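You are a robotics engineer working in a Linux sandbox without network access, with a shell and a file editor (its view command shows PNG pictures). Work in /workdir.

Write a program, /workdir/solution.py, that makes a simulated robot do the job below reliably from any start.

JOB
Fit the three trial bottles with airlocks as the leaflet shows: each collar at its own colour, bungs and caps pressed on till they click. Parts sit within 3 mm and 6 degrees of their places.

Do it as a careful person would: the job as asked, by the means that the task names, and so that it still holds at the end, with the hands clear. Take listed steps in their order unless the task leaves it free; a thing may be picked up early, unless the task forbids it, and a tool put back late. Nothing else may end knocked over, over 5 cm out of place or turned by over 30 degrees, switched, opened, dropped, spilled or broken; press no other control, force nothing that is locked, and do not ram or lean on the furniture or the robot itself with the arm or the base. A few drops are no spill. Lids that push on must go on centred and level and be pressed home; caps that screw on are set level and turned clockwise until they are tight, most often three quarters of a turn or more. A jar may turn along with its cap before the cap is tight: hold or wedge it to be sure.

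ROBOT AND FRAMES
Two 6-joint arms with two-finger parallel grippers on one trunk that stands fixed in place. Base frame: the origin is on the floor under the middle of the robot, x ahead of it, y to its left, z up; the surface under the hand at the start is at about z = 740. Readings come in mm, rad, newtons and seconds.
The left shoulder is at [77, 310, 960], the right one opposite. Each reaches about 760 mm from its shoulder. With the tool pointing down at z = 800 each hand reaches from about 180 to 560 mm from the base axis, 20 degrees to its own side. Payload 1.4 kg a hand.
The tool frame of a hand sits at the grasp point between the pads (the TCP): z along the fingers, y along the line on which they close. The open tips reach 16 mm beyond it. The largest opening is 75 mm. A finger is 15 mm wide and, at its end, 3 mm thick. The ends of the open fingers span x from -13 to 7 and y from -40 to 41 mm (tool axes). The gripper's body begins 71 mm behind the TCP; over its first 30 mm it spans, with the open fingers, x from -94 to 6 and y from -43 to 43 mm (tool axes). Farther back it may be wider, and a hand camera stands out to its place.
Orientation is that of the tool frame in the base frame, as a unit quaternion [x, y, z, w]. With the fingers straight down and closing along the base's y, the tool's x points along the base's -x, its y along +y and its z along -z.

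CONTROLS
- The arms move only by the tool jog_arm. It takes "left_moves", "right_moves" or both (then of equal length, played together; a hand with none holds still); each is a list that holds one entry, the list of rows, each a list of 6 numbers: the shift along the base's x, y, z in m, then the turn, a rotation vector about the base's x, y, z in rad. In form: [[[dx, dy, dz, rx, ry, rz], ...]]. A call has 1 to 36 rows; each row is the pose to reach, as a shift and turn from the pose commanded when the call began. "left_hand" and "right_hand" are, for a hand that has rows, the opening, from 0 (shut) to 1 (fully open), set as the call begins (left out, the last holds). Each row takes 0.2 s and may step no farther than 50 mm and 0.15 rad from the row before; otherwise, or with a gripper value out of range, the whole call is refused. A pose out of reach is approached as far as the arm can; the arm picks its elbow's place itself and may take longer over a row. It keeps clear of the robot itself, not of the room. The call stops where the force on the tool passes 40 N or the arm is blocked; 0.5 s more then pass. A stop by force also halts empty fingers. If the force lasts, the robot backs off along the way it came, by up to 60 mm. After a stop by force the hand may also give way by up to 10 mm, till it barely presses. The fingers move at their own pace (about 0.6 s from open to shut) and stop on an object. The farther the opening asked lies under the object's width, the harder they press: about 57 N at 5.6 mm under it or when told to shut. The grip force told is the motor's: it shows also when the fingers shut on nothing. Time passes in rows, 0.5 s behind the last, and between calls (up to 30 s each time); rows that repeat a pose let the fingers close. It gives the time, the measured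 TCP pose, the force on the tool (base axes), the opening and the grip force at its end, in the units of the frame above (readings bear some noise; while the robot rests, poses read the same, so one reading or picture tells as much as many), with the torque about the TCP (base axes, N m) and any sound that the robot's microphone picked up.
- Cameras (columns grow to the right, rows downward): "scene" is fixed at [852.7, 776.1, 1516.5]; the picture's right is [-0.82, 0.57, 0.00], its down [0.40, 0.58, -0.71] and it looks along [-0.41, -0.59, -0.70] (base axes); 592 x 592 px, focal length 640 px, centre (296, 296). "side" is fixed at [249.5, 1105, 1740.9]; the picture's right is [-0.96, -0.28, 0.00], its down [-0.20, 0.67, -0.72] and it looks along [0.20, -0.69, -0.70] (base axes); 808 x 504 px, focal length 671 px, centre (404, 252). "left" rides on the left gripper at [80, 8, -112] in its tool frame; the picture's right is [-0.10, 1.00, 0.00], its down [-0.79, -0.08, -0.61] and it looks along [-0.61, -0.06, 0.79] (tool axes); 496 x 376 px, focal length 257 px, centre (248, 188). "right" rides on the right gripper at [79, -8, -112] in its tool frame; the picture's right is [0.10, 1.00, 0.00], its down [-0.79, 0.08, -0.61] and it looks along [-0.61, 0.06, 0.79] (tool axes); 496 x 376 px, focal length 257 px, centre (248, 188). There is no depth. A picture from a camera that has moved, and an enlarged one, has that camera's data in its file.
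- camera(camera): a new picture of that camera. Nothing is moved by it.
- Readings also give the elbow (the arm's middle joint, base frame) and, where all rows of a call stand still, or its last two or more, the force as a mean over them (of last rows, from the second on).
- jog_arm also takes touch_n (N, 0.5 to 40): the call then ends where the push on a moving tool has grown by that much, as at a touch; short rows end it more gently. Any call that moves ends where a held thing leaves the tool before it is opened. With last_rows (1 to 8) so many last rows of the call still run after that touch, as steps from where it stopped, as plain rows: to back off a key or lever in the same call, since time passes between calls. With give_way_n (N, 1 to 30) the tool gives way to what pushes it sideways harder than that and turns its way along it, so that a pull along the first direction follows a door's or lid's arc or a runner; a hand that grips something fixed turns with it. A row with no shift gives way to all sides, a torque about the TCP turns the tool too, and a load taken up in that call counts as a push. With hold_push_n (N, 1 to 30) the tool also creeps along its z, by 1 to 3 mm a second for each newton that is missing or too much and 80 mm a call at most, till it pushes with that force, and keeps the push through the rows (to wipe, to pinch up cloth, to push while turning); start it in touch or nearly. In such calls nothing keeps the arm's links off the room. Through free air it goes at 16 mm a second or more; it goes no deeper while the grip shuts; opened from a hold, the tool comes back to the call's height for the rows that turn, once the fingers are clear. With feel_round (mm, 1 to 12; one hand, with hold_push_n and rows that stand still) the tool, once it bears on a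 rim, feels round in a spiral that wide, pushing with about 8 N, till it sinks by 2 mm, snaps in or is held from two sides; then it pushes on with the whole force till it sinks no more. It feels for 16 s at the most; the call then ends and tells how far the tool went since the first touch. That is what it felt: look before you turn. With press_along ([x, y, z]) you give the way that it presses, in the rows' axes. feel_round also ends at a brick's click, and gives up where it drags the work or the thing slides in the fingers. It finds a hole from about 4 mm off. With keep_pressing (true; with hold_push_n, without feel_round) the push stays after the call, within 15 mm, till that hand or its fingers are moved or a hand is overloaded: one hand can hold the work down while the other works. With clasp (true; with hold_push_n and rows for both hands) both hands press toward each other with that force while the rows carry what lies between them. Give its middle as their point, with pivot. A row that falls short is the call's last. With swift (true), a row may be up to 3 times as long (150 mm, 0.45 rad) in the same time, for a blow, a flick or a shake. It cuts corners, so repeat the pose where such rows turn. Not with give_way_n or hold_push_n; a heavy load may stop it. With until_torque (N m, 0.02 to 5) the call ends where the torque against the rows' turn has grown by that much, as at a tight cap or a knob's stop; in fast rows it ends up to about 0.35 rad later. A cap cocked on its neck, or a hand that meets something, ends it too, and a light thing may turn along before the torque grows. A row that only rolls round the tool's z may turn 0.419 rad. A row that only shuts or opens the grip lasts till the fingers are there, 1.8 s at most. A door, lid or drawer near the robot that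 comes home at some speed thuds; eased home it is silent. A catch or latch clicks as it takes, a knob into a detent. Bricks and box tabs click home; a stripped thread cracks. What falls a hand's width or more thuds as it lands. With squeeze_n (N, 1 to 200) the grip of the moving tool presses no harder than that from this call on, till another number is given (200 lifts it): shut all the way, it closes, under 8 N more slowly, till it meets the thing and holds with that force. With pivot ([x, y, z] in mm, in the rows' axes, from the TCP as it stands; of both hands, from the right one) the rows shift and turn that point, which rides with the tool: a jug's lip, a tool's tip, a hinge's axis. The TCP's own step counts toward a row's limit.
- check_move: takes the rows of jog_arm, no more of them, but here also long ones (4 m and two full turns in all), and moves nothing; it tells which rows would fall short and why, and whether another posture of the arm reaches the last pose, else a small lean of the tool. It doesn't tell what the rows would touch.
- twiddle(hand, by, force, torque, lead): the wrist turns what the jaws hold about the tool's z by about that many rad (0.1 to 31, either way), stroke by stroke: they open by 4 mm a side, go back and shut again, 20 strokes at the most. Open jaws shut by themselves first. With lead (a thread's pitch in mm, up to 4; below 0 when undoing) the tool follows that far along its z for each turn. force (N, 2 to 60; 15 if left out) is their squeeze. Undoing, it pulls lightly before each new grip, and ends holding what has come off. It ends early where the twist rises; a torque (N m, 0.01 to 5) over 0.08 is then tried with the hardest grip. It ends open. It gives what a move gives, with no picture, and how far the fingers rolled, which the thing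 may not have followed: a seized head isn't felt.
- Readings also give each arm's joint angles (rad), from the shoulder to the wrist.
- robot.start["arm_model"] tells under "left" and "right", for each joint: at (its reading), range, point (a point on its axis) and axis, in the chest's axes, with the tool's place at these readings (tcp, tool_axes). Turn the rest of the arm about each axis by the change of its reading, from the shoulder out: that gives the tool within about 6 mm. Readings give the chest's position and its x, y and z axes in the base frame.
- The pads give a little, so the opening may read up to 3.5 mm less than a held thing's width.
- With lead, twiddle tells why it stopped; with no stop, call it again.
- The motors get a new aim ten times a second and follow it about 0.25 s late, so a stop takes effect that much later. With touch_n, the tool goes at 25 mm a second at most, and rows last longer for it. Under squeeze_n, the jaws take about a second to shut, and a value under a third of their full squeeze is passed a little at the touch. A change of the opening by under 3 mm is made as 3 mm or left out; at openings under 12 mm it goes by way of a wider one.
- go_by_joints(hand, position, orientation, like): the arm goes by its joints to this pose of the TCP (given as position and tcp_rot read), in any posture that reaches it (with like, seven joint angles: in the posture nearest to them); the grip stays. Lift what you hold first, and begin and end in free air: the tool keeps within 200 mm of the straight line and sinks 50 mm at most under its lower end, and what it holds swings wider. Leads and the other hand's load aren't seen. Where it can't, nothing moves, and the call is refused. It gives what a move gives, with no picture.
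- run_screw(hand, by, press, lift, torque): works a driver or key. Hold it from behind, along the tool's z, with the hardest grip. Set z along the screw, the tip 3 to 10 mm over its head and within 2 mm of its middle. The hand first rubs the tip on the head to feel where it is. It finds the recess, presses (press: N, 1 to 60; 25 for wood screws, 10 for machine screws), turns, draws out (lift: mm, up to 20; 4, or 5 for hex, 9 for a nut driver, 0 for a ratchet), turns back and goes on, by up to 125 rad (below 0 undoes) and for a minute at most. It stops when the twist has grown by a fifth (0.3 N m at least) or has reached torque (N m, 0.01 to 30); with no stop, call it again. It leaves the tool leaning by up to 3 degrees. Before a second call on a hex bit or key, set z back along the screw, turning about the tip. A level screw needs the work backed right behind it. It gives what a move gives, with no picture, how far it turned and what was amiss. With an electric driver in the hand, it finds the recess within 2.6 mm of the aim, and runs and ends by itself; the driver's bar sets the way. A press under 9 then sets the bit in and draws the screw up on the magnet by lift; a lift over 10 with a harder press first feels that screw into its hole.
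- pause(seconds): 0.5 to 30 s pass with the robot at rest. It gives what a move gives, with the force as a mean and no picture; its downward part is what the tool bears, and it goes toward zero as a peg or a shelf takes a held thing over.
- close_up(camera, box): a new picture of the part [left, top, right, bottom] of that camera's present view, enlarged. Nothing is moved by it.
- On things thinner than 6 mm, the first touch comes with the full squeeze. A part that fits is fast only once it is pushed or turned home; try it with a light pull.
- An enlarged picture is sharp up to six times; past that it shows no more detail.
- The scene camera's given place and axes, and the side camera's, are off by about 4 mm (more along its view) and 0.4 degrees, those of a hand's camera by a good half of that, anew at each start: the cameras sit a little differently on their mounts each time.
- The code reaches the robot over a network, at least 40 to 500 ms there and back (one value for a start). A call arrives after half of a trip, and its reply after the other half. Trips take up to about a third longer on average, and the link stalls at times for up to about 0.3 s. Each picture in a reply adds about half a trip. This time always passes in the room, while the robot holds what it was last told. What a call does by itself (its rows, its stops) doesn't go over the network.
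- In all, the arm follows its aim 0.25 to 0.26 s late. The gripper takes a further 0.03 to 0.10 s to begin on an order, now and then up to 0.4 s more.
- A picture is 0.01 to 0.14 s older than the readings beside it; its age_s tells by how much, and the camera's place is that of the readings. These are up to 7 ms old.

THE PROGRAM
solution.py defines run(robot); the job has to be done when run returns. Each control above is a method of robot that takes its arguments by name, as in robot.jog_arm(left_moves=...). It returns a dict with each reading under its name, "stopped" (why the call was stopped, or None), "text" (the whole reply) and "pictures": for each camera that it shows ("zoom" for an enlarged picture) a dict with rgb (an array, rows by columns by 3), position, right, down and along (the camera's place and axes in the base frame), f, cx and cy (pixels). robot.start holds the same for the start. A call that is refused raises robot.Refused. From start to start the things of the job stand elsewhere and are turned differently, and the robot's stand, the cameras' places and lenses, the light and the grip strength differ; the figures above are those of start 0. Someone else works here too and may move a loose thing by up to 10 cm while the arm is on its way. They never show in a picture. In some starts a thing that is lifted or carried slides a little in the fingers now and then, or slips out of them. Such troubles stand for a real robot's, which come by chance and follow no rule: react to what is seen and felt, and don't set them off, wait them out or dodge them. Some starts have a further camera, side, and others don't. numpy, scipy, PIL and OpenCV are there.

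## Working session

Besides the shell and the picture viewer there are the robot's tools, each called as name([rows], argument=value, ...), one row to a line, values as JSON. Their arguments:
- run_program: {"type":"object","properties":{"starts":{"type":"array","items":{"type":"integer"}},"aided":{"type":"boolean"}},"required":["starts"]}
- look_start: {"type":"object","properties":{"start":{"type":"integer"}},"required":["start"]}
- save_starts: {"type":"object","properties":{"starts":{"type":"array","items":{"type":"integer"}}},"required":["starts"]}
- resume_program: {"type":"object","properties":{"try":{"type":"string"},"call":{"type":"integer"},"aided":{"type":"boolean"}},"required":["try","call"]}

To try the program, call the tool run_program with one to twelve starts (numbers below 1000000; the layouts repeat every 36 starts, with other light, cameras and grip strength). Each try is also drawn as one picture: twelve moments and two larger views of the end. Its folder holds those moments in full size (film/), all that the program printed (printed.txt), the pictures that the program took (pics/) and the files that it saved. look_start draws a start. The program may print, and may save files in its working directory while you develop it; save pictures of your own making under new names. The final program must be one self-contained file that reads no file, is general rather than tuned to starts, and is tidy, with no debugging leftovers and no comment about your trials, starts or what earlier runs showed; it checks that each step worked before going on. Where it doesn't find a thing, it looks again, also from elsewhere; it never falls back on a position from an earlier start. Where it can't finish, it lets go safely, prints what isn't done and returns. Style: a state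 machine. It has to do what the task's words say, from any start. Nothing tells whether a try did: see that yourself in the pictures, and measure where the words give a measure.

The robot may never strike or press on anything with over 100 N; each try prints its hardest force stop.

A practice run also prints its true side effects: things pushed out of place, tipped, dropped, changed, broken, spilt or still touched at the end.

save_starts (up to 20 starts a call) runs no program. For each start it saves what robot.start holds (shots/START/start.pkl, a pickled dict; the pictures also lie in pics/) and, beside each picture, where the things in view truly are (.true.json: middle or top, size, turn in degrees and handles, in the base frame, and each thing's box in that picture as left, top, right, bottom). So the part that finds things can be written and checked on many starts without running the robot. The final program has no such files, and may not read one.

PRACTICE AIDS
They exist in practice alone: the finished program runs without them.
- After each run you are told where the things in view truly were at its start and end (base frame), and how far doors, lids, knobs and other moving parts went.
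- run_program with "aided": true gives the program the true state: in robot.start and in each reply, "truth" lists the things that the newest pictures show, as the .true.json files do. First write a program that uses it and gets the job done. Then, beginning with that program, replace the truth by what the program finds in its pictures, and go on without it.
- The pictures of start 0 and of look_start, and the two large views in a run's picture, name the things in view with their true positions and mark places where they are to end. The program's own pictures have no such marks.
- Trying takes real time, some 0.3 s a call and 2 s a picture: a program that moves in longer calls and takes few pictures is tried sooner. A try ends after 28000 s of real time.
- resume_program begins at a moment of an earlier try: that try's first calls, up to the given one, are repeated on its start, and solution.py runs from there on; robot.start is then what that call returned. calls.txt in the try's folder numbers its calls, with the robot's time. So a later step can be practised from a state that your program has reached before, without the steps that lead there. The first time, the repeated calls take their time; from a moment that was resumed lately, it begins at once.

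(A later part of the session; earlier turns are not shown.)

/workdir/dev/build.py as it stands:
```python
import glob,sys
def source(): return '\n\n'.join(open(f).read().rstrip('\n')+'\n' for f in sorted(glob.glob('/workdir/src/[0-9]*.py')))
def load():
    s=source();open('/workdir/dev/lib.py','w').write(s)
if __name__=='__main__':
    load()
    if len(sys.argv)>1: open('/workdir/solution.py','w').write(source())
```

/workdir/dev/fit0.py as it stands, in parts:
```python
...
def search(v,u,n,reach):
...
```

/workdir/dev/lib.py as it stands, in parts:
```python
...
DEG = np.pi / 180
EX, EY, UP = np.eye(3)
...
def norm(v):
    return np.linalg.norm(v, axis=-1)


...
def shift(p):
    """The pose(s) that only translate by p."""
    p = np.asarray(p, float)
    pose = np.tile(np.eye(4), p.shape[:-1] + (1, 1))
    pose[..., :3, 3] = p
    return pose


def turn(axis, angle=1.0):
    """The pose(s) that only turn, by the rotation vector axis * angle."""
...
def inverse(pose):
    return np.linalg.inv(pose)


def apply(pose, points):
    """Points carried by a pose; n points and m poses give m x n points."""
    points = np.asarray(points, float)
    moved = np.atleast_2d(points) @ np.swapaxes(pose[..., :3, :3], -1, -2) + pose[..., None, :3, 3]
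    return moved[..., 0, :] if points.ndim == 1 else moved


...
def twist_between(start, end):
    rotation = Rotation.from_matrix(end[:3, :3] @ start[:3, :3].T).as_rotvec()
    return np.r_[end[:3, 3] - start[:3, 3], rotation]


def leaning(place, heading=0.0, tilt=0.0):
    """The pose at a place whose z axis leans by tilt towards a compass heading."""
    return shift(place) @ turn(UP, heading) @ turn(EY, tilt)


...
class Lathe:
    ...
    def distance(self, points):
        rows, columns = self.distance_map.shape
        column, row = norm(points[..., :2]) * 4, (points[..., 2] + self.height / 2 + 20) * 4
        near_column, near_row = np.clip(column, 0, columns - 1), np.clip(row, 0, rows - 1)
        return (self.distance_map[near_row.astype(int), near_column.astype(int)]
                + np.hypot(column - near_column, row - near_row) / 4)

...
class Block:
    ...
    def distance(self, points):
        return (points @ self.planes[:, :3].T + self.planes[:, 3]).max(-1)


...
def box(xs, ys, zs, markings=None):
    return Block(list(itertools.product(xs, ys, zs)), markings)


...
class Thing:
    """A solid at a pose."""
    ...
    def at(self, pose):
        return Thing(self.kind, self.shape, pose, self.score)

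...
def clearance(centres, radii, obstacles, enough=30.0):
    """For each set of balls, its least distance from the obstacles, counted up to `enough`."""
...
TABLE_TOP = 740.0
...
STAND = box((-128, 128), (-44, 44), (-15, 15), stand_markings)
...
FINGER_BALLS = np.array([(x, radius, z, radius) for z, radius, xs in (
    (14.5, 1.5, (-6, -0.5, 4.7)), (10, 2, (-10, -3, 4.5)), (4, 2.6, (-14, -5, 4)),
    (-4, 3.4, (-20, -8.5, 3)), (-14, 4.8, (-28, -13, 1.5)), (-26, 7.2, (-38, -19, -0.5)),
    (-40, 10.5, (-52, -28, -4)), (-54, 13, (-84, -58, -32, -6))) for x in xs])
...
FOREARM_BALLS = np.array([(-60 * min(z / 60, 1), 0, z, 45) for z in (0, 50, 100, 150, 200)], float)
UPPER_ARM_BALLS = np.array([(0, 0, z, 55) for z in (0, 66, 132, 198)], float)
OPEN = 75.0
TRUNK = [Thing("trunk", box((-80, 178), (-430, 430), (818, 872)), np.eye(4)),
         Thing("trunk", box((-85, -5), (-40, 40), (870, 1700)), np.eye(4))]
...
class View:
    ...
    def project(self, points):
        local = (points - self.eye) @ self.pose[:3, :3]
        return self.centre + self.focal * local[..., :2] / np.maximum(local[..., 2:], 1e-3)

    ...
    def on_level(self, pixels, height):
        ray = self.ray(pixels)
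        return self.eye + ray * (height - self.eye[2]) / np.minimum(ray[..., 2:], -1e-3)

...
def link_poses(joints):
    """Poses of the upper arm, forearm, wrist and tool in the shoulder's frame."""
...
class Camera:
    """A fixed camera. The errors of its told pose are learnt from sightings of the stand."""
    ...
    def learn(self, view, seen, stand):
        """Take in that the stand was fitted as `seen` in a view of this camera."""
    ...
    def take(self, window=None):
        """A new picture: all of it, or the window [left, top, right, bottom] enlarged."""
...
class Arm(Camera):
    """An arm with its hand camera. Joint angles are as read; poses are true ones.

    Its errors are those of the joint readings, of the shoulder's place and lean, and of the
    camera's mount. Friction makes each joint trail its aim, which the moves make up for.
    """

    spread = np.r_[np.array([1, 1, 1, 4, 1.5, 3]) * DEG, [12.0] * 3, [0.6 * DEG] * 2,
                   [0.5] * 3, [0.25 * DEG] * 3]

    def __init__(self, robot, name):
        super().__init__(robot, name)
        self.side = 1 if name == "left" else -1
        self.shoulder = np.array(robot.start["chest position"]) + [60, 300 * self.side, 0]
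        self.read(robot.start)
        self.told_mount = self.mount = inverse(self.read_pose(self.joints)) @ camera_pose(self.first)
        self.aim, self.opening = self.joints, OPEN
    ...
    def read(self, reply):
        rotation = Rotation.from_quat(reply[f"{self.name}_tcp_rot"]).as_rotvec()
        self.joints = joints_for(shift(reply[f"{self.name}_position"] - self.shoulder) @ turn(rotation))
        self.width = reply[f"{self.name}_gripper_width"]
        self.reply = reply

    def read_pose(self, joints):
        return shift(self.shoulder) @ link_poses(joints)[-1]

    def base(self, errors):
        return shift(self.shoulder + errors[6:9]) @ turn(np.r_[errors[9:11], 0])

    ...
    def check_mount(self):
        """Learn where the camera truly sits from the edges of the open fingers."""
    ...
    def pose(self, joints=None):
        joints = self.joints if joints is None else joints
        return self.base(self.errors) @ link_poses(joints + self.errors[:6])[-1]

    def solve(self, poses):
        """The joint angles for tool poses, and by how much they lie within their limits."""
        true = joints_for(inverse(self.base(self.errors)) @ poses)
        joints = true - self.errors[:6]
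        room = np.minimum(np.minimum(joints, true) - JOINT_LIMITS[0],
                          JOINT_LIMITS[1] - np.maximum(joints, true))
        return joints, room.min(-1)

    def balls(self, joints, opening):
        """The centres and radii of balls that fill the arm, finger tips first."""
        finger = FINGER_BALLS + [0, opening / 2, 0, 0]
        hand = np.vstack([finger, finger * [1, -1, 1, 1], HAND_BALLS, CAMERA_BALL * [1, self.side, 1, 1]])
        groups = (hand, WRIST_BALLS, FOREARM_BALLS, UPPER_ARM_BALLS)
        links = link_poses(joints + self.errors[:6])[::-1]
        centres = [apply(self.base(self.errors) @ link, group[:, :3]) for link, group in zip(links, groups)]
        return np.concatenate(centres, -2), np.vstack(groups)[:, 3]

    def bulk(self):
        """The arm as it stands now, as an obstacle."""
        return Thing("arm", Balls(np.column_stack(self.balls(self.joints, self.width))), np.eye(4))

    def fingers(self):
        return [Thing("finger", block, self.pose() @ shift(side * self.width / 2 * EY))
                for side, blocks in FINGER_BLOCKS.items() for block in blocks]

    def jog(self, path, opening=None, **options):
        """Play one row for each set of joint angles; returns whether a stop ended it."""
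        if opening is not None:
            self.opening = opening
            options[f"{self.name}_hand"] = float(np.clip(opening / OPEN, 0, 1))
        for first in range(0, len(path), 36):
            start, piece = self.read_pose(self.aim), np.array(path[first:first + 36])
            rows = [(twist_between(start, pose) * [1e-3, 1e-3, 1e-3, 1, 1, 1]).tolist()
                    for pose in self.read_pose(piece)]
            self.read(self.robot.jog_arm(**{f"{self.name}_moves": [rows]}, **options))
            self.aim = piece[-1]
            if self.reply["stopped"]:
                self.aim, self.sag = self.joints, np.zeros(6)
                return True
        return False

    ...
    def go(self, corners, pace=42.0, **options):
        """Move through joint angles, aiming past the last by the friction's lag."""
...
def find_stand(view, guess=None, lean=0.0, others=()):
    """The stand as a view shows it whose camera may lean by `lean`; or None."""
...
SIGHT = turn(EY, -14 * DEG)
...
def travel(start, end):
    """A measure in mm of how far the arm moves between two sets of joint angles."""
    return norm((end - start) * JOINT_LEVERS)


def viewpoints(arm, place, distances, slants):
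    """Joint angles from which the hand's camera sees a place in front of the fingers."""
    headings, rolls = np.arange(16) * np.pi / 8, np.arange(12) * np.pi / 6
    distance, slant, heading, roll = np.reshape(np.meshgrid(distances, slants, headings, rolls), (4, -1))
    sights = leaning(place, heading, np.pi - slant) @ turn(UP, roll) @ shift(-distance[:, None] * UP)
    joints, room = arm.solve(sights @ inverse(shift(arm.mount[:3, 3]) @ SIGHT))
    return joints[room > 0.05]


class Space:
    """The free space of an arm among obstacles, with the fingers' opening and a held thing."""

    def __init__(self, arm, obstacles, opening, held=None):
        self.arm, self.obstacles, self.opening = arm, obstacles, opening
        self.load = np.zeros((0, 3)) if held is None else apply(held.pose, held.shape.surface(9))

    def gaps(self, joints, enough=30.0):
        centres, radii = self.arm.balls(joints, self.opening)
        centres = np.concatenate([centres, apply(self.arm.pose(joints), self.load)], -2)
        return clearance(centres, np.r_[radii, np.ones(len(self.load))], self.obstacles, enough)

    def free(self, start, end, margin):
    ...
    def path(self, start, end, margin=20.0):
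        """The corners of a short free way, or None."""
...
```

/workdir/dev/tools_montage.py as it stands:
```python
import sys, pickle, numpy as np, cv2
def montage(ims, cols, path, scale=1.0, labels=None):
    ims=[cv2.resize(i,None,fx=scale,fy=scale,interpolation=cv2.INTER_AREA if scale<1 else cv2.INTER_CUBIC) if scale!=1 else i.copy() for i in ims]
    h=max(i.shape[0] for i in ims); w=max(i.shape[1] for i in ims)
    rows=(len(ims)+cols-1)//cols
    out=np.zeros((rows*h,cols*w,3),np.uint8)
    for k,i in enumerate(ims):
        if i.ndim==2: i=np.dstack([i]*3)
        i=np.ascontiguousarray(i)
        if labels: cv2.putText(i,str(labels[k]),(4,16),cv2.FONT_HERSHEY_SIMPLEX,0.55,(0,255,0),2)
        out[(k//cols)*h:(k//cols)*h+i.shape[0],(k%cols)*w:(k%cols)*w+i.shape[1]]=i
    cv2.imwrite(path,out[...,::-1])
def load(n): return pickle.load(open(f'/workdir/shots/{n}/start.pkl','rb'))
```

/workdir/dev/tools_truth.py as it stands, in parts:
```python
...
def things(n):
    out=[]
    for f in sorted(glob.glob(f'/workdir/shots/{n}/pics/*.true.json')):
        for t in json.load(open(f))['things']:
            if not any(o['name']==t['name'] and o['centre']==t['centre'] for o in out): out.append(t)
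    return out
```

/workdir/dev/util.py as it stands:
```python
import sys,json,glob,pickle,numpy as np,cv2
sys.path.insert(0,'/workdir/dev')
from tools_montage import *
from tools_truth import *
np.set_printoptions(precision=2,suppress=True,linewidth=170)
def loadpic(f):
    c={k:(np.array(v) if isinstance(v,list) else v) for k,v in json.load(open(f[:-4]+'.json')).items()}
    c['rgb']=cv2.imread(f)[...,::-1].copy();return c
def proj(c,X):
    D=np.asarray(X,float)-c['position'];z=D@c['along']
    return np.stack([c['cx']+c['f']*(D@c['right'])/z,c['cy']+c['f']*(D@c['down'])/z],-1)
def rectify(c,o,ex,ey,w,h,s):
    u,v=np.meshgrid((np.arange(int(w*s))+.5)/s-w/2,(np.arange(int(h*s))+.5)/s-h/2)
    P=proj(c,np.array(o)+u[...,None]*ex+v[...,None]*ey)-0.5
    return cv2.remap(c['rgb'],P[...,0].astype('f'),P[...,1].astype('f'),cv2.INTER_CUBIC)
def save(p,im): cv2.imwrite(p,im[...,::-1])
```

```bash
cd /workdir; cat > dev/exp1.py <<'E'
from lib import *
import re,pickle
np.set_printoptions(precision=1,suppress=True,linewidth=170)
def run(robot):
    out=open('out.txt','w');P=lambda *a:print(*a,file=out,flush=True)
    arms={h:Arm(robot,h) for h in('left','right')}
    for a in arms.values(): a.go([np.array([a.side*1.0,-.2,1.75,1.2,0,0])])
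    a=arms['left'];b=arms['right'];rng=np.random.default_rng(1);log=[]
    def probe(obst,sampler,n,tag):
        S=Space(a,obst,75);k=0
        while k<n:
            T=sampler();q,room=a.solve(T)
            if room<.05 or S.gaps(q[None])[0]>-5: continue
            Q=np.linspace(a.joints,q,300);g=S.gaps(Q,90)
            i1=np.argmax(g<-5);i0=i1-np.argmax(g[i1::-1]>60)
            if g[:i0].min()<59 or i0<10: continue
            idx=np.r_[np.linspace(0,i0,7)[1:-1],np.linspace(i0,i1,31)].astype(int)
            rows=[(twist_between(a.read_pose(a.aim),p)*[1e-3,1e-3,1e-3,1,1,1]).tolist() for p in a.read_pose(Q[idx])]
            t=robot.check_move(left_moves=[rows])['text'];m=re.search(r'\(row (\d+): ([^;]*)',t);k+=1
            j=idx[int(m[1])-1] if m else i1
            c,r=a.balls(Q[j],75);d=np.min([o.distance(c)-r for o in obst],0);w=d.argmin()
            log.append((tag,Q[j],bool(m)));P(tag,'gap %.0f'%g[j],'ball',w,c[w],r[w],'tcp',a.pose(Q[j])[:3,3],m[2] if m else t[:30])
    a.go([a.solve(leaning([380,300,1000],0,np.pi))[0]])
    tool=lambda p,s:leaning(p,rng.uniform(0,6.3),np.pi-rng.uniform(0,s))@turn(UP,rng.uniform(0,6.3))
    probe(TRUNK,lambda:tool(rng.uniform([40,0,850],[170,600,880]),.8),25,'top')
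    a.go([a.solve(leaning([430,300,880],0,np.pi))[0]])
    probe(TRUNK,lambda:tool(rng.uniform([170,0,750],[260,600,780]),.6),45,'front')
    a.go([a.solve(leaning([380,300,1000],0,np.pi))[0]])
    b.go([b.solve(leaning([400,-50,950],0,np.pi))[0]])
    probe([b.bulk()],lambda:tool(rng.uniform([250,-100,850],[550,100,1100]),1.0),40,'arm')
    pickle.dump(log,open('log.pkl','wb'))
E
```

```text
(no output)
```

run_program(starts=[2])

```text
start 2: the program crashed; ended at 10 s after 3 calls; force stops 0; side effects: none; picture: runs/013_start2/film.png
truly, at the start (base frame, mm): trial bottle stand middle [476.0, 153.0, 755.0], turned 43.0 degrees; amber bottle middle [547.0, 499.0, 800.0], turned -91.0 degrees; red collar middle [498.0, 405.0, 755.0], turned -172.0 degrees; airlock body middle [581.0, -243.0, 771.0], turned 121.0 degrees; airlock bell middle [296.0, -9.0, 753.0], turned 7.0 degrees; amber bottle middle [622.0, 431.0, 790.0], turned 49.0 degrees; yellow collar middle [477.0, 315.0, 755.0], turned 161.0 degrees; airlock body middle [614.0, 105.0, 756.0], turned 17.0 degrees; airlock bell middle [608.0, -150.0, 753.0], turned 1.0 degrees; amber bottle middle [662.0, 329.0, 777.0], turned 83.0 degrees; green collar middle [481.0, 484.0, 755.0], turned 157.0 degrees; airlock body middle [592.0, -79.0, 771.0], turned 88.0 degrees; airlock bell middle [304.0, -196.0, 753.0], turned 135.0 degrees; bung middle [357.0, 536.0, 762.0], turned 90.0 degrees; airlock cap middle [317.0, -71.0, 751.0], turned 156.0 degrees; bung middle [381.0, 420.0, 762.0], turned -91.0 degrees
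truly, at the end (base frame, mm): trial bottle stand middle [476.0, 153.0, 755.0], turned 43.0 degrees; amber bottle middle [547.0, 499.0, 800.0], turned -91.0 degrees; red collar middle [498.0, 405.0, 755.0], turned -172.0 degrees; airlock body middle [581.0, -243.0, 771.0], turned 121.0 degrees; airlock bell middle [296.0, -9.0, 753.0], turned 7.0 degrees; amber bottle middle [622.0, 431.0, 790.0], turned 49.0 degrees; yellow collar middle [477.0, 315.0, 755.0], turned 161.0 degrees; airlock body middle [614.0, 105.0, 756.0], turned 17.0 degrees; airlock bell middle [608.0, -150.0, 753.0], turned 1.0 degrees; amber bottle middle [662.0, 329.0, 777.0], turned 83.0 degrees; green collar middle [481.0, 484.0, 755.0], turned 157.0 degrees; airlock body middle [592.0, -79.0, 771.0], turned 88.0 degrees; airlock bell middle [304.0, -196.0, 753.0], turned 135.0 degrees; bung middle [357.0, 536.0, 762.0], turned 90.0 degrees; airlock cap middle [317.0, -71.0, 751.0], turned 156.0 degrees; bung middle [381.0, 420.0, 762.0], turned -91.0 degrees
Traceback (most recent call last):
  File "/workdir/dev/exp1.py", line 25, in run
    probe(TRUNK,lambda:tool(rng.uniform([40,0,850],[170,600,880]),.8),25,'top')
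    ~~~~~^^^^^^^^^^^^^^^^^^^^^^^^^^^^^^^^^^^^^^^^^^^^^^^^^^^^^^^^^^^^^^^^^^^^^^
  File "/workdir/dev/exp1.py", line 16, in probe
    if g[:i0].min()<59 or i0<10: continue
       ~~~~~~~~~~^^
ValueError: zero-size array to reduction operation minimum which has no identity
```

```bash
cd /workdir; sort -k1,1 -k3,3n runs/013_start2/out.txt | sed 's/the arm would meet//; s/  */ /g' | cut -c1-110
```

```text
(no output)
```

```bash
cd /workdir; sed -i 's/if g\[:i0\].min()<59 or i0<10: continue/if i0<10 or g[:i0].min()<44: continue/; s/g\[i1::-1\]>60/g[i1::-1]>45/; s/\[430,300,880\]/[450,300,880]/' dev/exp1.py
```

```text
(no output)
```

run_program(starts=[2])

```text
start 2: the simulator could not run this start; take another
```

```bash
cd /workdir; sort -k1,1 -k3,3n runs/014_start2/out.txt | sed 's/the arm would meet//; s/  */ /g; s/\.[0-9]*//g' | cut -c1-84 | awk '{printf "%s%s",$0,(NR%2?" | ":"\n")}'
```

```text
(no output)
```

```bash
cd /workdir; ls runs | tail -3; ls runs/014*; wc -l runs/014*/out.txt; ps aux | grep python | head
```

```text
012_start33
013_start2
014_start2
out.txt
pics
printed.txt
solution.py
0 runs/014_start2/out.txt
agent     2998  0.0  0.0   4320  2684 ?        S    07:55   0:00 grep python
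```

```bash
cd /workdir; cat > dev/use.sh <<'E'
#!/bin/bash
# use.sh MODULE SECONDS: point solution.py at a dev module, under a wall-clock alarm
cd /workdir; python3 dev/build.py
cat > solution.py <<X
import sys,signal;sys.path.insert(0,'/workdir/dev')
def _late(*a): raise SystemExit('alarm')
signal.signal(signal.SIGALRM,_late);signal.alarm($2)
from $1 import run
X
E
chmod +x dev/use.sh
cat > dev/exp1.py <<'E'
from lib import *
import re,pickle
np.set_printoptions(precision=0,suppress=True,linewidth=170)
rng=np.random.default_rng(1)
tool=lambda p,s:leaning(p,rng.uniform(0,6.3),np.pi-rng.uniform(0,s))@turn(UP,rng.uniform(0,6.3))
def cases(a,q0,obst,sampler,n):
    S=Space(a,obst,75);res=[]
    for _ in range(1500):
        q,room=a.solve(sampler())
        if room<.05 or S.gaps(q[None])[0]>-8: continue
        Q=np.linspace(q0,q,200);g=S.gaps(Q,90)
        i1=np.argmax(g<-8);i0=i1-np.argmax(g[i1::-1]>45)
        if g[i0]<=45 or i0<6 or g[:i0].min()<44: continue
        idx=np.r_[np.linspace(0,i0,7)[1:-1],np.linspace(i0,i1,31)].astype(int);res.append((Q[idx],g[idx]))
        if len(res)>=n: break
    return res
def plans(a,b):
    qa=a.solve(leaning([380,300,1000],0,np.pi))[0];qb=a.solve(leaning([470,300,900],0,np.pi))[0]
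    return [('top',qa,TRUNK,lambda:tool(rng.uniform([40,0,850],[170,600,880]),.8),16),('front',qb,TRUNK,lambda:tool(rng.uniform([170,0,750],[260,600,780]),.6),40),
      ('arm',qa,[b.bulk()],lambda:tool(rng.uniform([250,-100,850],[550,100,1100]),1.0),24)]
def run(robot):
    out=open('out.txt','w');P=lambda *a:print(*a,file=out,flush=True)
    a,b=Arm(robot,'left'),Arm(robot,'right');b.go([b.solve(leaning([420,-120,950],0,np.pi))[0]])
    for tag,q0,obst,sampler,n in plans(a,b):
        a.go([q0])
        for Q,g in cases(a,q0,obst,sampler,n):
            rows=[(twist_between(a.read_pose(a.aim),p)*[1e-3,1e-3,1e-3,1,1,1]).tolist() for p in a.read_pose(Q)]
            t=robot.check_move(left_moves=[rows])['text'];m=re.search(r'\(row (\d+): ([^;]*)',t)
            j=int(m[1])-1 if m else 35
            c,r=a.balls(Q[j],75);d=np.min([o.distance(c)-r for o in obst],0);w=d.argmin()
            P(tag,'%.0f'%g[j],'b',w,c[w],r[w],a.pose(Q[j])[:3,3],m[2][-12:] if m else 'ok')
if __name__=='__main__':
    from util import load
    class R: start=load(2)
    a,b=Arm(R,'left'),Arm(R,'right');b.joints=b.solve(leaning([420,-120,950],0,np.pi))[0]
    for tag,q0,obst,sampler,n in plans(a,b): print(tag,len(cases(a,q0,obst,sampler,n)))
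E
cd dev; time timeout 120 python3 exp1.py; ./use.sh exp1 240
```

```text
top 0
front 0
arm 24
real	0m5.953s
user	0m5.266s
sys	0m0.430s
```

```bash
cd /workdir/dev; sed -i 's/^rng=/import lib;lib.UPPER_ARM_BALLS=UPPER_ARM_BALLS[1:]\nrng=/' exp1.py; time timeout 120 python3 exp1.py
```

```text
top 16
front 40
arm 24
real	0m1.143s
user	0m1.150s
sys	0m0.116s
```

run_program(starts=[2])

```text
start 2: the program ran to its end; ended at 31 s after 84 calls; force stops 0; side effects: none; picture: runs/015_start2/film.png
truly, at the start (base frame, mm): trial bottle stand middle [476.0, 153.0, 755.0], turned 43.0 degrees; amber bottle middle [547.0, 499.0, 800.0], turned -91.0 degrees; red collar middle [498.0, 405.0, 755.0], turned -172.0 degrees; airlock body middle [581.0, -243.0, 771.0], turned 121.0 degrees; airlock bell middle [296.0, -9.0, 753.0], turned 7.0 degrees; amber bottle middle [622.0, 431.0, 790.0], turned 49.0 degrees; yellow collar middle [477.0, 315.0, 755.0], turned 161.0 degrees; airlock body middle [614.0, 105.0, 756.0], turned 17.0 degrees; airlock bell middle [608.0, -150.0, 753.0], turned 1.0 degrees; amber bottle middle [662.0, 329.0, 777.0], turned 83.0 degrees; green collar middle [481.0, 484.0, 755.0], turned 157.0 degrees; airlock body middle [592.0, -79.0, 771.0], turned 88.0 degrees; airlock bell middle [304.0, -196.0, 753.0], turned 135.0 degrees; bung middle [357.0, 536.0, 762.0], turned 90.0 degrees; airlock cap middle [317.0, -71.0, 751.0], turned 156.0 degrees; bung middle [381.0, 420.0, 762.0], turned -91.0 degrees
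truly, at the end (base frame, mm): trial bottle stand middle [476.0, 153.0, 755.0], turned 43.0 degrees; amber bottle middle [547.0, 499.0, 800.0], turned -91.0 degrees; red collar middle [498.0, 405.0, 755.0], turned -172.0 degrees; airlock body middle [581.0, -243.0, 771.0], turned 121.0 degrees; airlock bell middle [296.0, -9.0, 753.0], turned 7.0 degrees; amber bottle middle [622.0, 431.0, 790.0], turned 49.0 degrees; yellow collar middle [477.0, 315.0, 755.0], turned 161.0 degrees; airlock body middle [614.0, 105.0, 756.0], turned 17.0 degrees; airlock bell middle [608.0, -150.0, 753.0], turned 1.0 degrees; amber bottle middle [662.0, 329.0, 777.0], turned 83.0 degrees; green collar middle [481.0, 484.0, 755.0], turned 157.0 degrees; airlock body middle [592.0, -79.0, 771.0], turned 88.0 degrees; airlock bell middle [304.0, -196.0, 753.0], turned 135.0 degrees; bung middle [357.0, 536.0, 762.0], turned 90.0 degrees; airlock cap middle [317.0, -71.0, 751.0], turned 156.0 degrees; bung middle [381.0, 420.0, 762.0], turned -91.0 degrees
```

```bash
cd /workdir; sort -k1,1 -k2,2n runs/015_start2/out.txt | sed 's/  */ /g; s/\.[0-9]*//g' | cut -c1-84 | awk '{printf "%s%s",$0,(NR%2?" | ":"\n")}'
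```

```text
arm -10 b 21 [416 -76 947] 13 [409 14 881] ok | arm -10 b 46 [471 -60 991] 13 [516 26 935] ok
arm -10 b 70 [ 491 -45 1170] 36 [458 -1 974] ok | arm -9 b 21 [474 -55 997] 13 [499 -28 892] ok
arm -9 b 27 [ 459 -96 1058] 1 [ 433 -67 1043] ok | arm -9 b 28 [ 502 -66 1004] 2 [481 -31 993] ok
arm -9 b 30 [476 -68 999] 2 [463 -31 987] ok | arm -9 b 45 [472 -62 984] 10 [418 -67 953] ok
arm -9 b 48 [ 506 -54 1006] 13 [524 -23 934] ok | arm -9 b 49 [455 -68 969] 13 [410 -51 913] ok
arm -9 b 50 [523 -63 994] 18 [512 -26 887] ok | arm -9 b 70 [ 335 -84 1083] 36 [281 51 938] ok
arm -9 b 70 [ 370 -91 1094] 36 [372 42 952] ok | arm -9 b 70 [ 394 -82 1165] 36 [350 3 985] ok
arm -9 b 70 [ 423 -79 1076] 36 [359 20 911] ok | arm -9 b 70 [ 429 -74 1102] 36 [419 43 940] ok
arm -9 b 70 [ 441 -66 1057] 36 [452 89 938] he other arm | arm -8 b 70 [ 364 -101 1036] 36 [352 -10 868] he other arm
arm -7 b 30 [ 487 -105 1045] 2 [ 466 -74 1028] he other arm | arm -5 b 70 [ 452 -27 1004] 36 [284 9 892] he other arm
arm -5 b 70 [ 491 -53 1048] 36 [427 70 898] he other arm | arm -2 b 70 [ 495 -55 1067] 36 [430 58 908] he other arm
arm -1 b 70 [ 517 -45 1042] 36 [551 77 891] he other arm | arm 1 b 70 [ 486 -39 1042] 36 [394 -32 874] he other arm
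front -11 b 46 [180 37 849] 13 [271 73 795] ok | front -11 b 46 [180 40 857] 13 [250 102 796] ok
front -11 b 47 [180 96 868] 13 [237 119 797] ok | front -10 b 22 [180 431 823] 13 [210 368 760] ok
front -10 b 24 [180 334 819] 13 [199 281 769] ok | front -10 b 24 [181 413 834] 13 [223 396 776] ok
front -10 b 24 [181 415 816] 13 [231 419 762] ok | front -10 b 45 [178 98 820] 10 [207 127 773] ok
front -10 b 46 [180 30 864] 13 [254 65 787] ok | front -10 b 46 [180 86 820] 13 [253 161 780] ok
front -10 b 46 [181 61 853] 13 [254 103 780] ok | front -10 b 46 [181 89 854] 13 [246 161 798] ok
front -10 b 49 [180 42 839] 13 [207 79 781] ok | front -10 b 49 [180 153 850] 13 [198 190 788] ok
front -10 b 49 [181 0 833] 13 [231 24 784] ok | front -10 b 49 [181 140 822] 13 [216 177 768] ok
front -10 b 49 [181 251 824] 13 [184 290 761] robot's body | front -10 b 63 [201 9 873] 33 [276 42 757] ok
front -9 b 24 [181 353 850] 13 [226 329 796] ok | front -9 b 46 [181 26 850] 13 [239 92 780] ok
front -9 b 49 [181 151 826] 13 [218 189 775] ok | front -9 b 49 [182 191 828] 13 [234 211 779] ok
front -9 b 68 [148 107 884] 21 [245 48 786] ok | front -9 b 68 [152 114 883] 21 [235 199 792] ok
front -9 b 68 [152 317 883] 21 [224 240 778] ok | front -9 b 68 [160 423 883] 21 [222 323 791] ok
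front -9 b 68 [162 364 884] 21 [195 449 765] ok | front -9 b 68 [166 -22 883] 21 [246 34 771] ok
front -9 b 68 [173 399 883] 21 [261 420 765] ok | front -9 b 68 [176 380 884] 21 [238 444 763] ok
front -9 b 68 [180 321 883] 21 [248 404 779] ok | front -9 b 68 [183 239 884] 21 [282 192 783] ok
front -9 b 68 [184 182 884] 21 [288 193 777] ok | front -9 b 68 [186 374 884] 21 [259 438 770] ok
front -9 b 68 [189 169 877] 21 [306 140 788] ok | front -9 b 68 [189 436 820] 21 [246 558 754] ok
front -9 b 68 [190 191 876] 21 [226 266 752] ok | front -9 b 68 [190 353 869] 21 [297 372 767] ok
front 0 b 50 [195 258 799] 18 [250 347 754] robot's body | front 0 b 61 [192 447 841] 18 [213 469 768] robot's body
top -10 b 2 [169 159 857] 1 [139 150 885] ok | top -10 b 27 [169 292 831] 1 [152 313 863] ok
top -10 b 28 [170 35 861] 2 [193 13 887] ok | top -9 b 0 [159 100 864] 1 [122 94 883] ok
top -9 b 1 [166 274 864] 1 [188 244 882] ok | top -9 b 2 [104 398 864] 1 [135 419 882] ok
top -9 b 2 [170 90 862] 1 [143 67 884] ok | top -9 b 25 [140 123 864] 1 [172 103 883] ok
top -9 b 25 [165 20 864] 1 [188 46 888] ok | top -9 b 27 [134 422 863] 1 [ 99 436 881] robot's body
top -9 b 27 [167 48 864] 1 [186 83 878] ok | top -9 b 5 [137 423 862] 2 [174 436 873] robot's body
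top 29 b 2 [137 295 903] 1 [176 306 912] robot's body | top 33 b 27 [137 269 907] 1 [172 252 922] robot's body
top 37 b 2 [119 243 911] 1 [ 96 212 927] robot's body | top 40 b 2 [156 285 914] 1 [172 251 932] robot's body
```

```bash
cd /workdir; python3 - <<'E'
import re
def sub(f,a,b):
    s=open(f).read();assert s.count(a)==1,(f,a,s.count(a));open(f,'w').write(s.replace(a,b))
f='src/40_robot.py'
sub(f,'''    Its errors are those of the joint readings, of the shoulder's place and lean, and of the
    camera's mount. Friction makes each joint trail its aim, which the moves make up for.''','''    Its errors are those of the joint readings, of the shoulder's place and lean, of the tool's
    place and of the camera's lean. Friction makes each joint trail its aim; the moves allow for it.''')
sub(f,'''[12.0] * 3, [0.6 * DEG] * 2,
                   [0.5] * 3,''','''[18.0] * 3, [0.6 * DEG] * 2,
                   [1.5] * 3,''')
sub(f,'''        return self.base(self.errors) @ link_poses(joints + self.errors[:6])[-1]

''','''        return self.base(self.errors) @ link_poses(joints + self.errors[:6])[-1] @ shift(self.errors[11:14])

''')
sub(f,"@ poses)\n        joints = true","@ poses @ shift(-self.errors[11:14]))\n        joints = true")
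sub(f,'''        links = link_poses(joints + self.errors[:6])[::-1]
        centres = [apply(self.base(self.errors) @ link, group[:, :3]) for link, group in zip(links, groups)]
''','''        upper, fore, wrist, tool = self.base(self.errors) @ np.array(link_poses(joints + self.errors[:6]))
        links = (tool @ shift(self.errors[11:14]), wrist, fore, upper)
        centres = [apply(link, group[:, :3]) for link, group in zip(links, groups)]
''')
sub(f,'''returns whether a stop ended it."""''','''returns whether it ended early."""''')
sub(f,'''if self.reply["stopped"]:''','''if self.reply["stopped"] or "out of reach" in self.reply["text"]:''')
f='src/20_shapes.py'
sub(f,'''[(0, 0, z, 55) for z in (0, 66, 132, 198)]''','''[(0, 0, z, 50) for z in (0, 66, 132, 198)]''')
s=open(f).read();i=s.index('TRUNK =');open(f,'w').write(s[:i]+'''
def region(kind, xs, ys, zs):
    """An upright box given by its bounds in the base frame."""
    middle = np.mean([xs, ys, zs], axis=1)
    return Thing(kind, box(*(np.array([xs, ys, zs]) - middle[:, None])), shift(middle))


TRUNK = [region("trunk", (-80, 176), (-430, 430), (818, 870)),
         region("trunk", (-85, -5), (-40, 40), (870, 1700)),
         region("trunk", (-10, 135), (230, 370), (870, 940)),
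         region("trunk", (-10, 135), (-370, -230), (870, 940))]
TABLE = region("table", (100, 1100), (-700, 1400), (700, TABLE_TOP))
UNSURVEYED = [region("unknown", (150, 1100), (-700, 1400), (700, 865)),
              region("unknown", (620, 1100), (-200, 1400), (700, 1150))]
''')
f='src/60_planning.py'
s=open(f).read();i=s.index('def viewpoints');j=s.index('class Space');s=s[:i]+s[j:]
s=s.replace('''        centres = np.concatenate([centres, apply(self.arm.pose(joints), self.load)], -2)
        return clearance(centres, np.r_[radii, np.ones(len(self.load))], self.obstacles, enough)
''','''        moving, hand = len(radii) - len(UPPER_ARM_BALLS), slice(2 * len(FINGER_BALLS) - 4, -13)
        own = norm(centres[:, hand, None] - centres[:, None, moving:]) - radii[hand, None] - radii[moving:]
        centres = np.concatenate([centres[:, :moving], apply(self.arm.pose(joints), self.load)], -2)
        radii = np.r_[radii[:moving], np.ones(len(self.load))]
        return np.minimum(clearance(centres, radii, self.obstacles, enough), own.min((1, 2)) + 5)
''')
s=s.rstrip('\n')+'''

    def viewpoints(self, points, distances, slants):
        """Clear postures that have these points before the camera: joints, share shown, slant."""
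        headings, rolls = np.arange(16) * np.pi / 8, np.arange(12) * np.pi / 6
        distance, slant, heading, roll = np.reshape(np.meshgrid(distances, slants, headings, rolls), (4, -1))
        sights = (leaning(points.mean(0), heading, np.pi - slant) @ turn(UP, roll)
                  @ shift(-distance[:, None] * UP))
        joints, room = self.arm.solve(sights @ inverse(shift(self.arm.mount[:3, 3]) @ SIGHT))
        usable = np.flatnonzero(room > 0.05)
        usable = usable[self.gaps(joints[usable]) > 22]
        cameras = self.arm.pose(joints[usable]) @ self.arm.mount
        local = apply(inverse(cameras), points)
        across, down = np.moveaxis(local[..., :2] / local[..., 2:], -1, 0)
        shown = (abs(across) < 0.9) & (down > -0.7) & (down < -0.15) & (local[..., 2] > 0)
        rays = points + np.linspace(0.03, 0.7, 16)[:, None, None, None] * (cameras[:, None, :3, 3] - points)
        solid = [thing for thing in self.obstacles if thing.kind not in ("unknown", "table")]
        shown &= (clearance(rays[..., None, :], 0, solid, 1.0) > 0).all(0)
        return joints[usable], shown.mean(1), slant[usable]
'''
open(f,'w').write(s)
E
cat > src/70_rig.py <<'E'
# ---------------------------------------------------------------------------------------------
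# The two arms and the scene camera, working together
# ---------------------------------------------------------------------------------------------

class Hitch(Exception):
    """A step did not work."""


def grid(xs, ys, zs):
    return np.array(list(itertools.product(xs, ys, zs)), float)


class Rig:
    """Moves the arms about among the things on the bench, and takes pictures of them."""

    def __init__(self, robot, bench):
        self.bench = bench
        self.arms = [Arm(robot, "left"), Arm(robot, "right")]
        self.scene = Camera(robot, "scene")

    def other(self, arm):
        return self.arms[arm is self.arms[0]]

    def space(self, arm, held=None, opening=None, without=()):
        obstacles = [thing for thing in self.bench.obstacles() if thing not in without]
        return Space(arm, obstacles + [self.other(arm).bulk()], opening or arm.width, held)

    def move(self, arm, joints, held=None, margin=20.0):
        """Take an arm to these joint angles by a free way."""
        for _ in range(2):
            way = self.space(arm, held).path(arm.joints, joints, margin)
            if way is None:
                raise Hitch(f"the {arm.name} arm has no free way")
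            if arm.go(way):
                return
        raise Hitch(f"the {arm.name} arm was stopped on its way")

    def park(self, arm):
        home = np.array([arm.side * 1.0, -0.2, 1.75, 1.2, 0, 0])
        if travel(arm.joints, home) > 30:
            self.move(arm, home)

    def shoot(self, camera, points=None, border=0.0):
        """A view of these points (or the whole picture); None if they are out of its sight."""
        window = None if points is None else camera.window(points, border)
        if window is None and points is not None:
            return None
        view = camera.take(window)
        view.doubt = 2.5
        view.screens = self.bench.trunk + [arm.bulk() for arm in self.arms if arm is not camera]
        if camera is not self.scene:
            view.screens += camera.fingers()
        return view

    def sight_stand(self, camera, lean):
        """Fit the stand in a new picture, sought afresh if the camera may lean; or (None, None)."""
        stand = self.bench.stand
        view = self.shoot(camera, stand.corners, 15 + 450 * lean)
        if view is None:
            return None, None
        view.doubt = 0.01
        return view, find_stand(view, None if lean else stand, lean)

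    def pin_stand(self):
        """Find the stand, in the scene picture or else from a hand, and pin the world to it."""
        tries = [(self.scene, None)] + [(arm, x) for x in (380, 520) for arm in self.arms]
        for camera, x in tries:
            if x is not None:
                self.face(camera, grid((x - 100, x + 100), (50, 300), [TABLE_TOP]))
            view = self.shoot(camera)
            seen = find_stand(view, None, 0 if x is None else 6 * DEG)
            if seen is not None:
                top = view.on_level(view.project(apply(seen.thing.pose, 15 * UP)), TABLE_TOP + 30)
                heading = np.arctan2(seen.thing.pose[1, 0], seen.thing.pose[0, 0])
                self.bench.stand = seen.thing.at(leaning(top - 15 * UP, heading))
                return
            if x is not None:
                self.park(camera)
        raise Hitch("the stand was not found")

    def calibrate_scene(self):
        view, seen = self.sight_stand(self.scene, 0.0)
        if seen is not None:
            self.scene.learn(view, seen, self.bench.stand)

    def calibrate(self, arm):
        """Learn an arm's errors by looking at the stand from postures far apart."""
        joints, shown, _ = self.space(arm).viewpoints(
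            self.bench.stand.corners * [1, 1, 0] + (TABLE_TOP + 32) * UP,
            (250, 330, 410, 500), np.array([10, 25, 40, 52, 62]) * DEG)
        usable, merit = shown >= min(0.5, shown.max()), 8 * shown - travel(arm.joints, joints) / 300
        nearest = np.full(len(joints), np.inf)
        for _ in range(11):
            chosen = joints[merit.argmax()]
            nearest = np.minimum(nearest, norm((joints - chosen) * [1, 1, 1, 1, 1.3, 0.6]))
            merit = nearest * (usable + 0.01)
            try:
                self.move(arm, chosen)
            except Hitch:
                continue
            if arm.mount is arm.told_mount and not arm.check_mount():
                continue
            known = len(arm.sightings)
            view, seen = self.sight_stand(arm, (6 if known == 0 else 3 if known < 3 else 0) * DEG)
            if seen is not None:
                arm.learn(view, seen, self.bench.stand)
            if len(arm.sightings) >= 7:
                break
        if len(arm.sightings) < 3:
            raise Hitch(f"the {arm.name} hand could not see the stand")

    def face(self, arm, points, distances=(380, 440, 520), slants=(5, 15, 25, 35, 45)):
        """Bring a hand's camera to where it shows these points best, from above if it can."""
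        joints, shown, slant = self.space(arm).viewpoints(points, distances, np.array(slants) * DEG)
        if not len(joints):
            raise Hitch(f"the {arm.name} hand has no place to look from")
        self.move(arm, joints[np.argmax(shown - 0.35 * slant - travel(arm.joints, joints) / 8000)])

    def sweep(self, arm):
        """Pictures of an arm's side of the table, strip by strip."""
        middle, views = 470 if arm.side > 0 else -110, []
        for x in (290, 470, 650):
            tiles = [grid((x - 90, x + 90), (y - 95, y + 95), [TABLE_TOP + 45])
                     for y in middle + np.array([-190, 0, 190])]
            try:
                self.face(arm, np.vstack(tiles))
            except Hitch:
                continue
            views += [self.shoot(arm, tile, 20) for tile in tiles] + [self.shoot(arm)]
        self.park(arm)
        return [view for view in views if view is not None]

    def overview(self):
        """Pictures of the table from the scene camera."""
        views = [self.shoot(self.scene, grid((x - 140, x + 140), (y - 180, y + 180), [TABLE_TOP + 20]))
                 for x in (330, 600) for y in (-160, 190, 540)] + [self.shoot(self.scene)]
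        return [view for view in views if view is not None]
E
cat > src/55_bench.py <<'E'
class Bench:
    def __init__(self):
        self.trunk, self.stand, self.furniture = TRUNK, None, UNSURVEYED

    def obstacles(self):
        return self.trunk + [TABLE] + self.furniture
E
cat > dev/collect.py <<'E'
from lib import *
import pickle,time
np.set_printoptions(precision=2,suppress=True,linewidth=170)
def run(robot):
    out=open('out.txt','w');P=lambda *a:print(*a,file=out,flush=True)
    B=Bench();R=Rig(robot,B);t0=time.time()
    mv=R.move
    def move(a,q,*x):
        try: mv(a,q,*x)
        except Hitch as e: P('  HITCH',e,np.degrees(q).round(),[l for l in a.reply['text'].split('\n') if 'reach' in l or 'stop' in l]);raise
    R.move=move
    ss=R.sight_stand
    def sight(c,l):
        v,F=ss(c,l);P(c.name,np.degrees(c.joints).round() if c.name!='scene' else '',*(['none'] if F is None else ['%.2f %d'%(F.match,F.seen),twist_between(B.stand.pose,F.thing.pose)*[1,1,1,57.3,57.3,57.3]]));return v,F
    R.sight_stand=sight
    for a in R.arms: R.park(a)
    R.pin_stand();R.calibrate_scene();V=[];P(B.stand.place)
    for a in R.arms:
        R.calibrate(a);P('errors',a.errors/a.spread);W=R.sweep(a);V+=[(a.name,v) for v in W];P('sweep',len(W),a.reply['clock'],time.time()-t0,time.process_time())
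    V+=[('scene',v) for v in R.overview()]
    keep=[(n,v.picture,v.pose,v.screens[4:]) for n,v in V]
    pickle.dump((keep,B.stand.pose,{a.name:(a.errors,a.sightings,a.mount) for a in R.arms+[]},R.scene.errors),open('data.pkl','wb'))
E
cd dev; ./use.sh collect 1500; cat > t_vp.py <<'E'
from util import *
from lib import *
import time
for n in (33,2,7,21):
    class Rb: start=load(n)
    B=Bench();R=Rig(Rb,B);t=things(n)[0];B.stand=Thing('stand',STAND,leaning(t['centre'],t['yaw']*DEG))
    for a in R.arms: a.joints=np.array([a.side*1.0,-.2,1.75,1.2,0,0])
    for a in R.arms:
        t0=time.time();q,s,sl=R.space(a).viewpoints(B.stand.corners*[1,1,0]+772*UP,(250,330,410,500),np.array([10,25,40,52,62])*DEG);print(n,a.name,len(q),(s>=.5).sum(),(s==1).sum(),round(time.time()-t0,2),R.space(a).gaps(a.joints[None]))
for a in R.arms:
    m=470 if a.side>0 else -110
    for x in (290,470,650):
        pts=np.vstack([grid((x-90,x+90),(y-95,y+95),[785]) for y in m+np.array([-190,0,190])]);q,s,sl=R.space(a).viewpoints(pts,(380,440,520),np.array([5,15,25,35,45])*DEG);k=np.argmax(s-.35*sl-travel(a.joints,q)/8000)
        print(a.name,x,len(q),s[k],sl[k]/DEG,(a.pose(q[k])@a.mount)[:3,3],np.degrees(q[k]))
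E
timeout 100 python3 t_vp.py
```

```text
33 left 176 110 10 0.02 [30.]
33 right 182 107 18 0.02 [30.]
2 left 286 187 54 0.02 [30.]
2 right 196 196 92 0.01 [30.]
7 left 287 203 55 0.02 [30.]
7 right 200 168 55 0.01 [30.]
21 left 263 206 64 0.02 [30.]
21 right 201 198 86 0.01 [30.]
left 290 116 0.75 25.0 [ 176.44  356.44 1129.4 ] [ 16.68  -7.65 100.2   79.42 -12.18   1.01]
left 470 241 1.0 45.0 [ 158.87  470.   1096.13] [ 93.68 -11.48 145.38  52.18  58.8  -82.89]
left 650 129 0.9166666666666666 45.0 [ 282.3  470.  1152.7] [28.49 13.24 64.31 74.61 14.22 24.95]
right 290 125 0.5833333333333334 5.0 [ 313.42 -133.42 1163.55] [  57.08   -9.8   102.26   82.19    8.44 -108.01]
right 470 242 1.0 45.0 [ 130.29 -250.71 1152.7 ] [  7.17 -27.19 102.05  74.88 -15.    15.96]
right 650 144 1.0 45.0 [ 310.29 -250.71 1152.7 ] [  3.35  10.49  70.47  69.73 -16.9   12.51]
```

```bash
cd /workdir; python3 - <<'E'
def sub(f,a,b):
    s=open(f).read();assert s.count(a)==1,(f,a,s.count(a));open(f,'w').write(s.replace(a,b))
sub('src/60_planning.py',"""        shown = (abs(across) < 0.9) & (down > -0.7) & (down < -0.15) & (local[..., 2] > 0)
""","""        shown = (abs(across) < 0.93) & (abs(down) < 0.7) & (local[..., 2] > 0)
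        shown &= (down < -0.15) | (abs(across) > 0.5 + 0.6 * down)
""")
sub('src/70_rig.py',"distances=(380, 440, 520)","distances=(340, 400, 460, 540)")
E
cd dev; ./use.sh collect 1500;timeout 100 python3 t_vp.py | tail -6
```

```text
left 290 116 0.75 14.999999999999998 [ 191.65  470.   1152.05] [ 90.87 -20.89 123.    78.37  29.   -89.01]
left 470 241 1.0 45.0 [ 158.87  470.   1096.13] [ 93.68 -11.48 145.38  52.18  58.8  -82.89]
left 650 129 0.9166666666666666 45.0 [ 282.3  470.  1152.7] [28.49 13.24 64.31 74.61 14.22 24.95]
right 290 125 0.75 5.0 [ 313.42 -133.42 1163.55] [  57.08   -9.8   102.26   82.19    8.44 -108.01]
right 470 242 1.0 45.0 [ 130.29 -250.71 1152.7 ] [  7.17 -27.19 102.05  74.88 -15.    15.96]
right 650 144 1.0 45.0 [ 310.29 -250.71 1152.7 ] [  3.35  10.49  70.47  69.73 -16.9   12.51]
```

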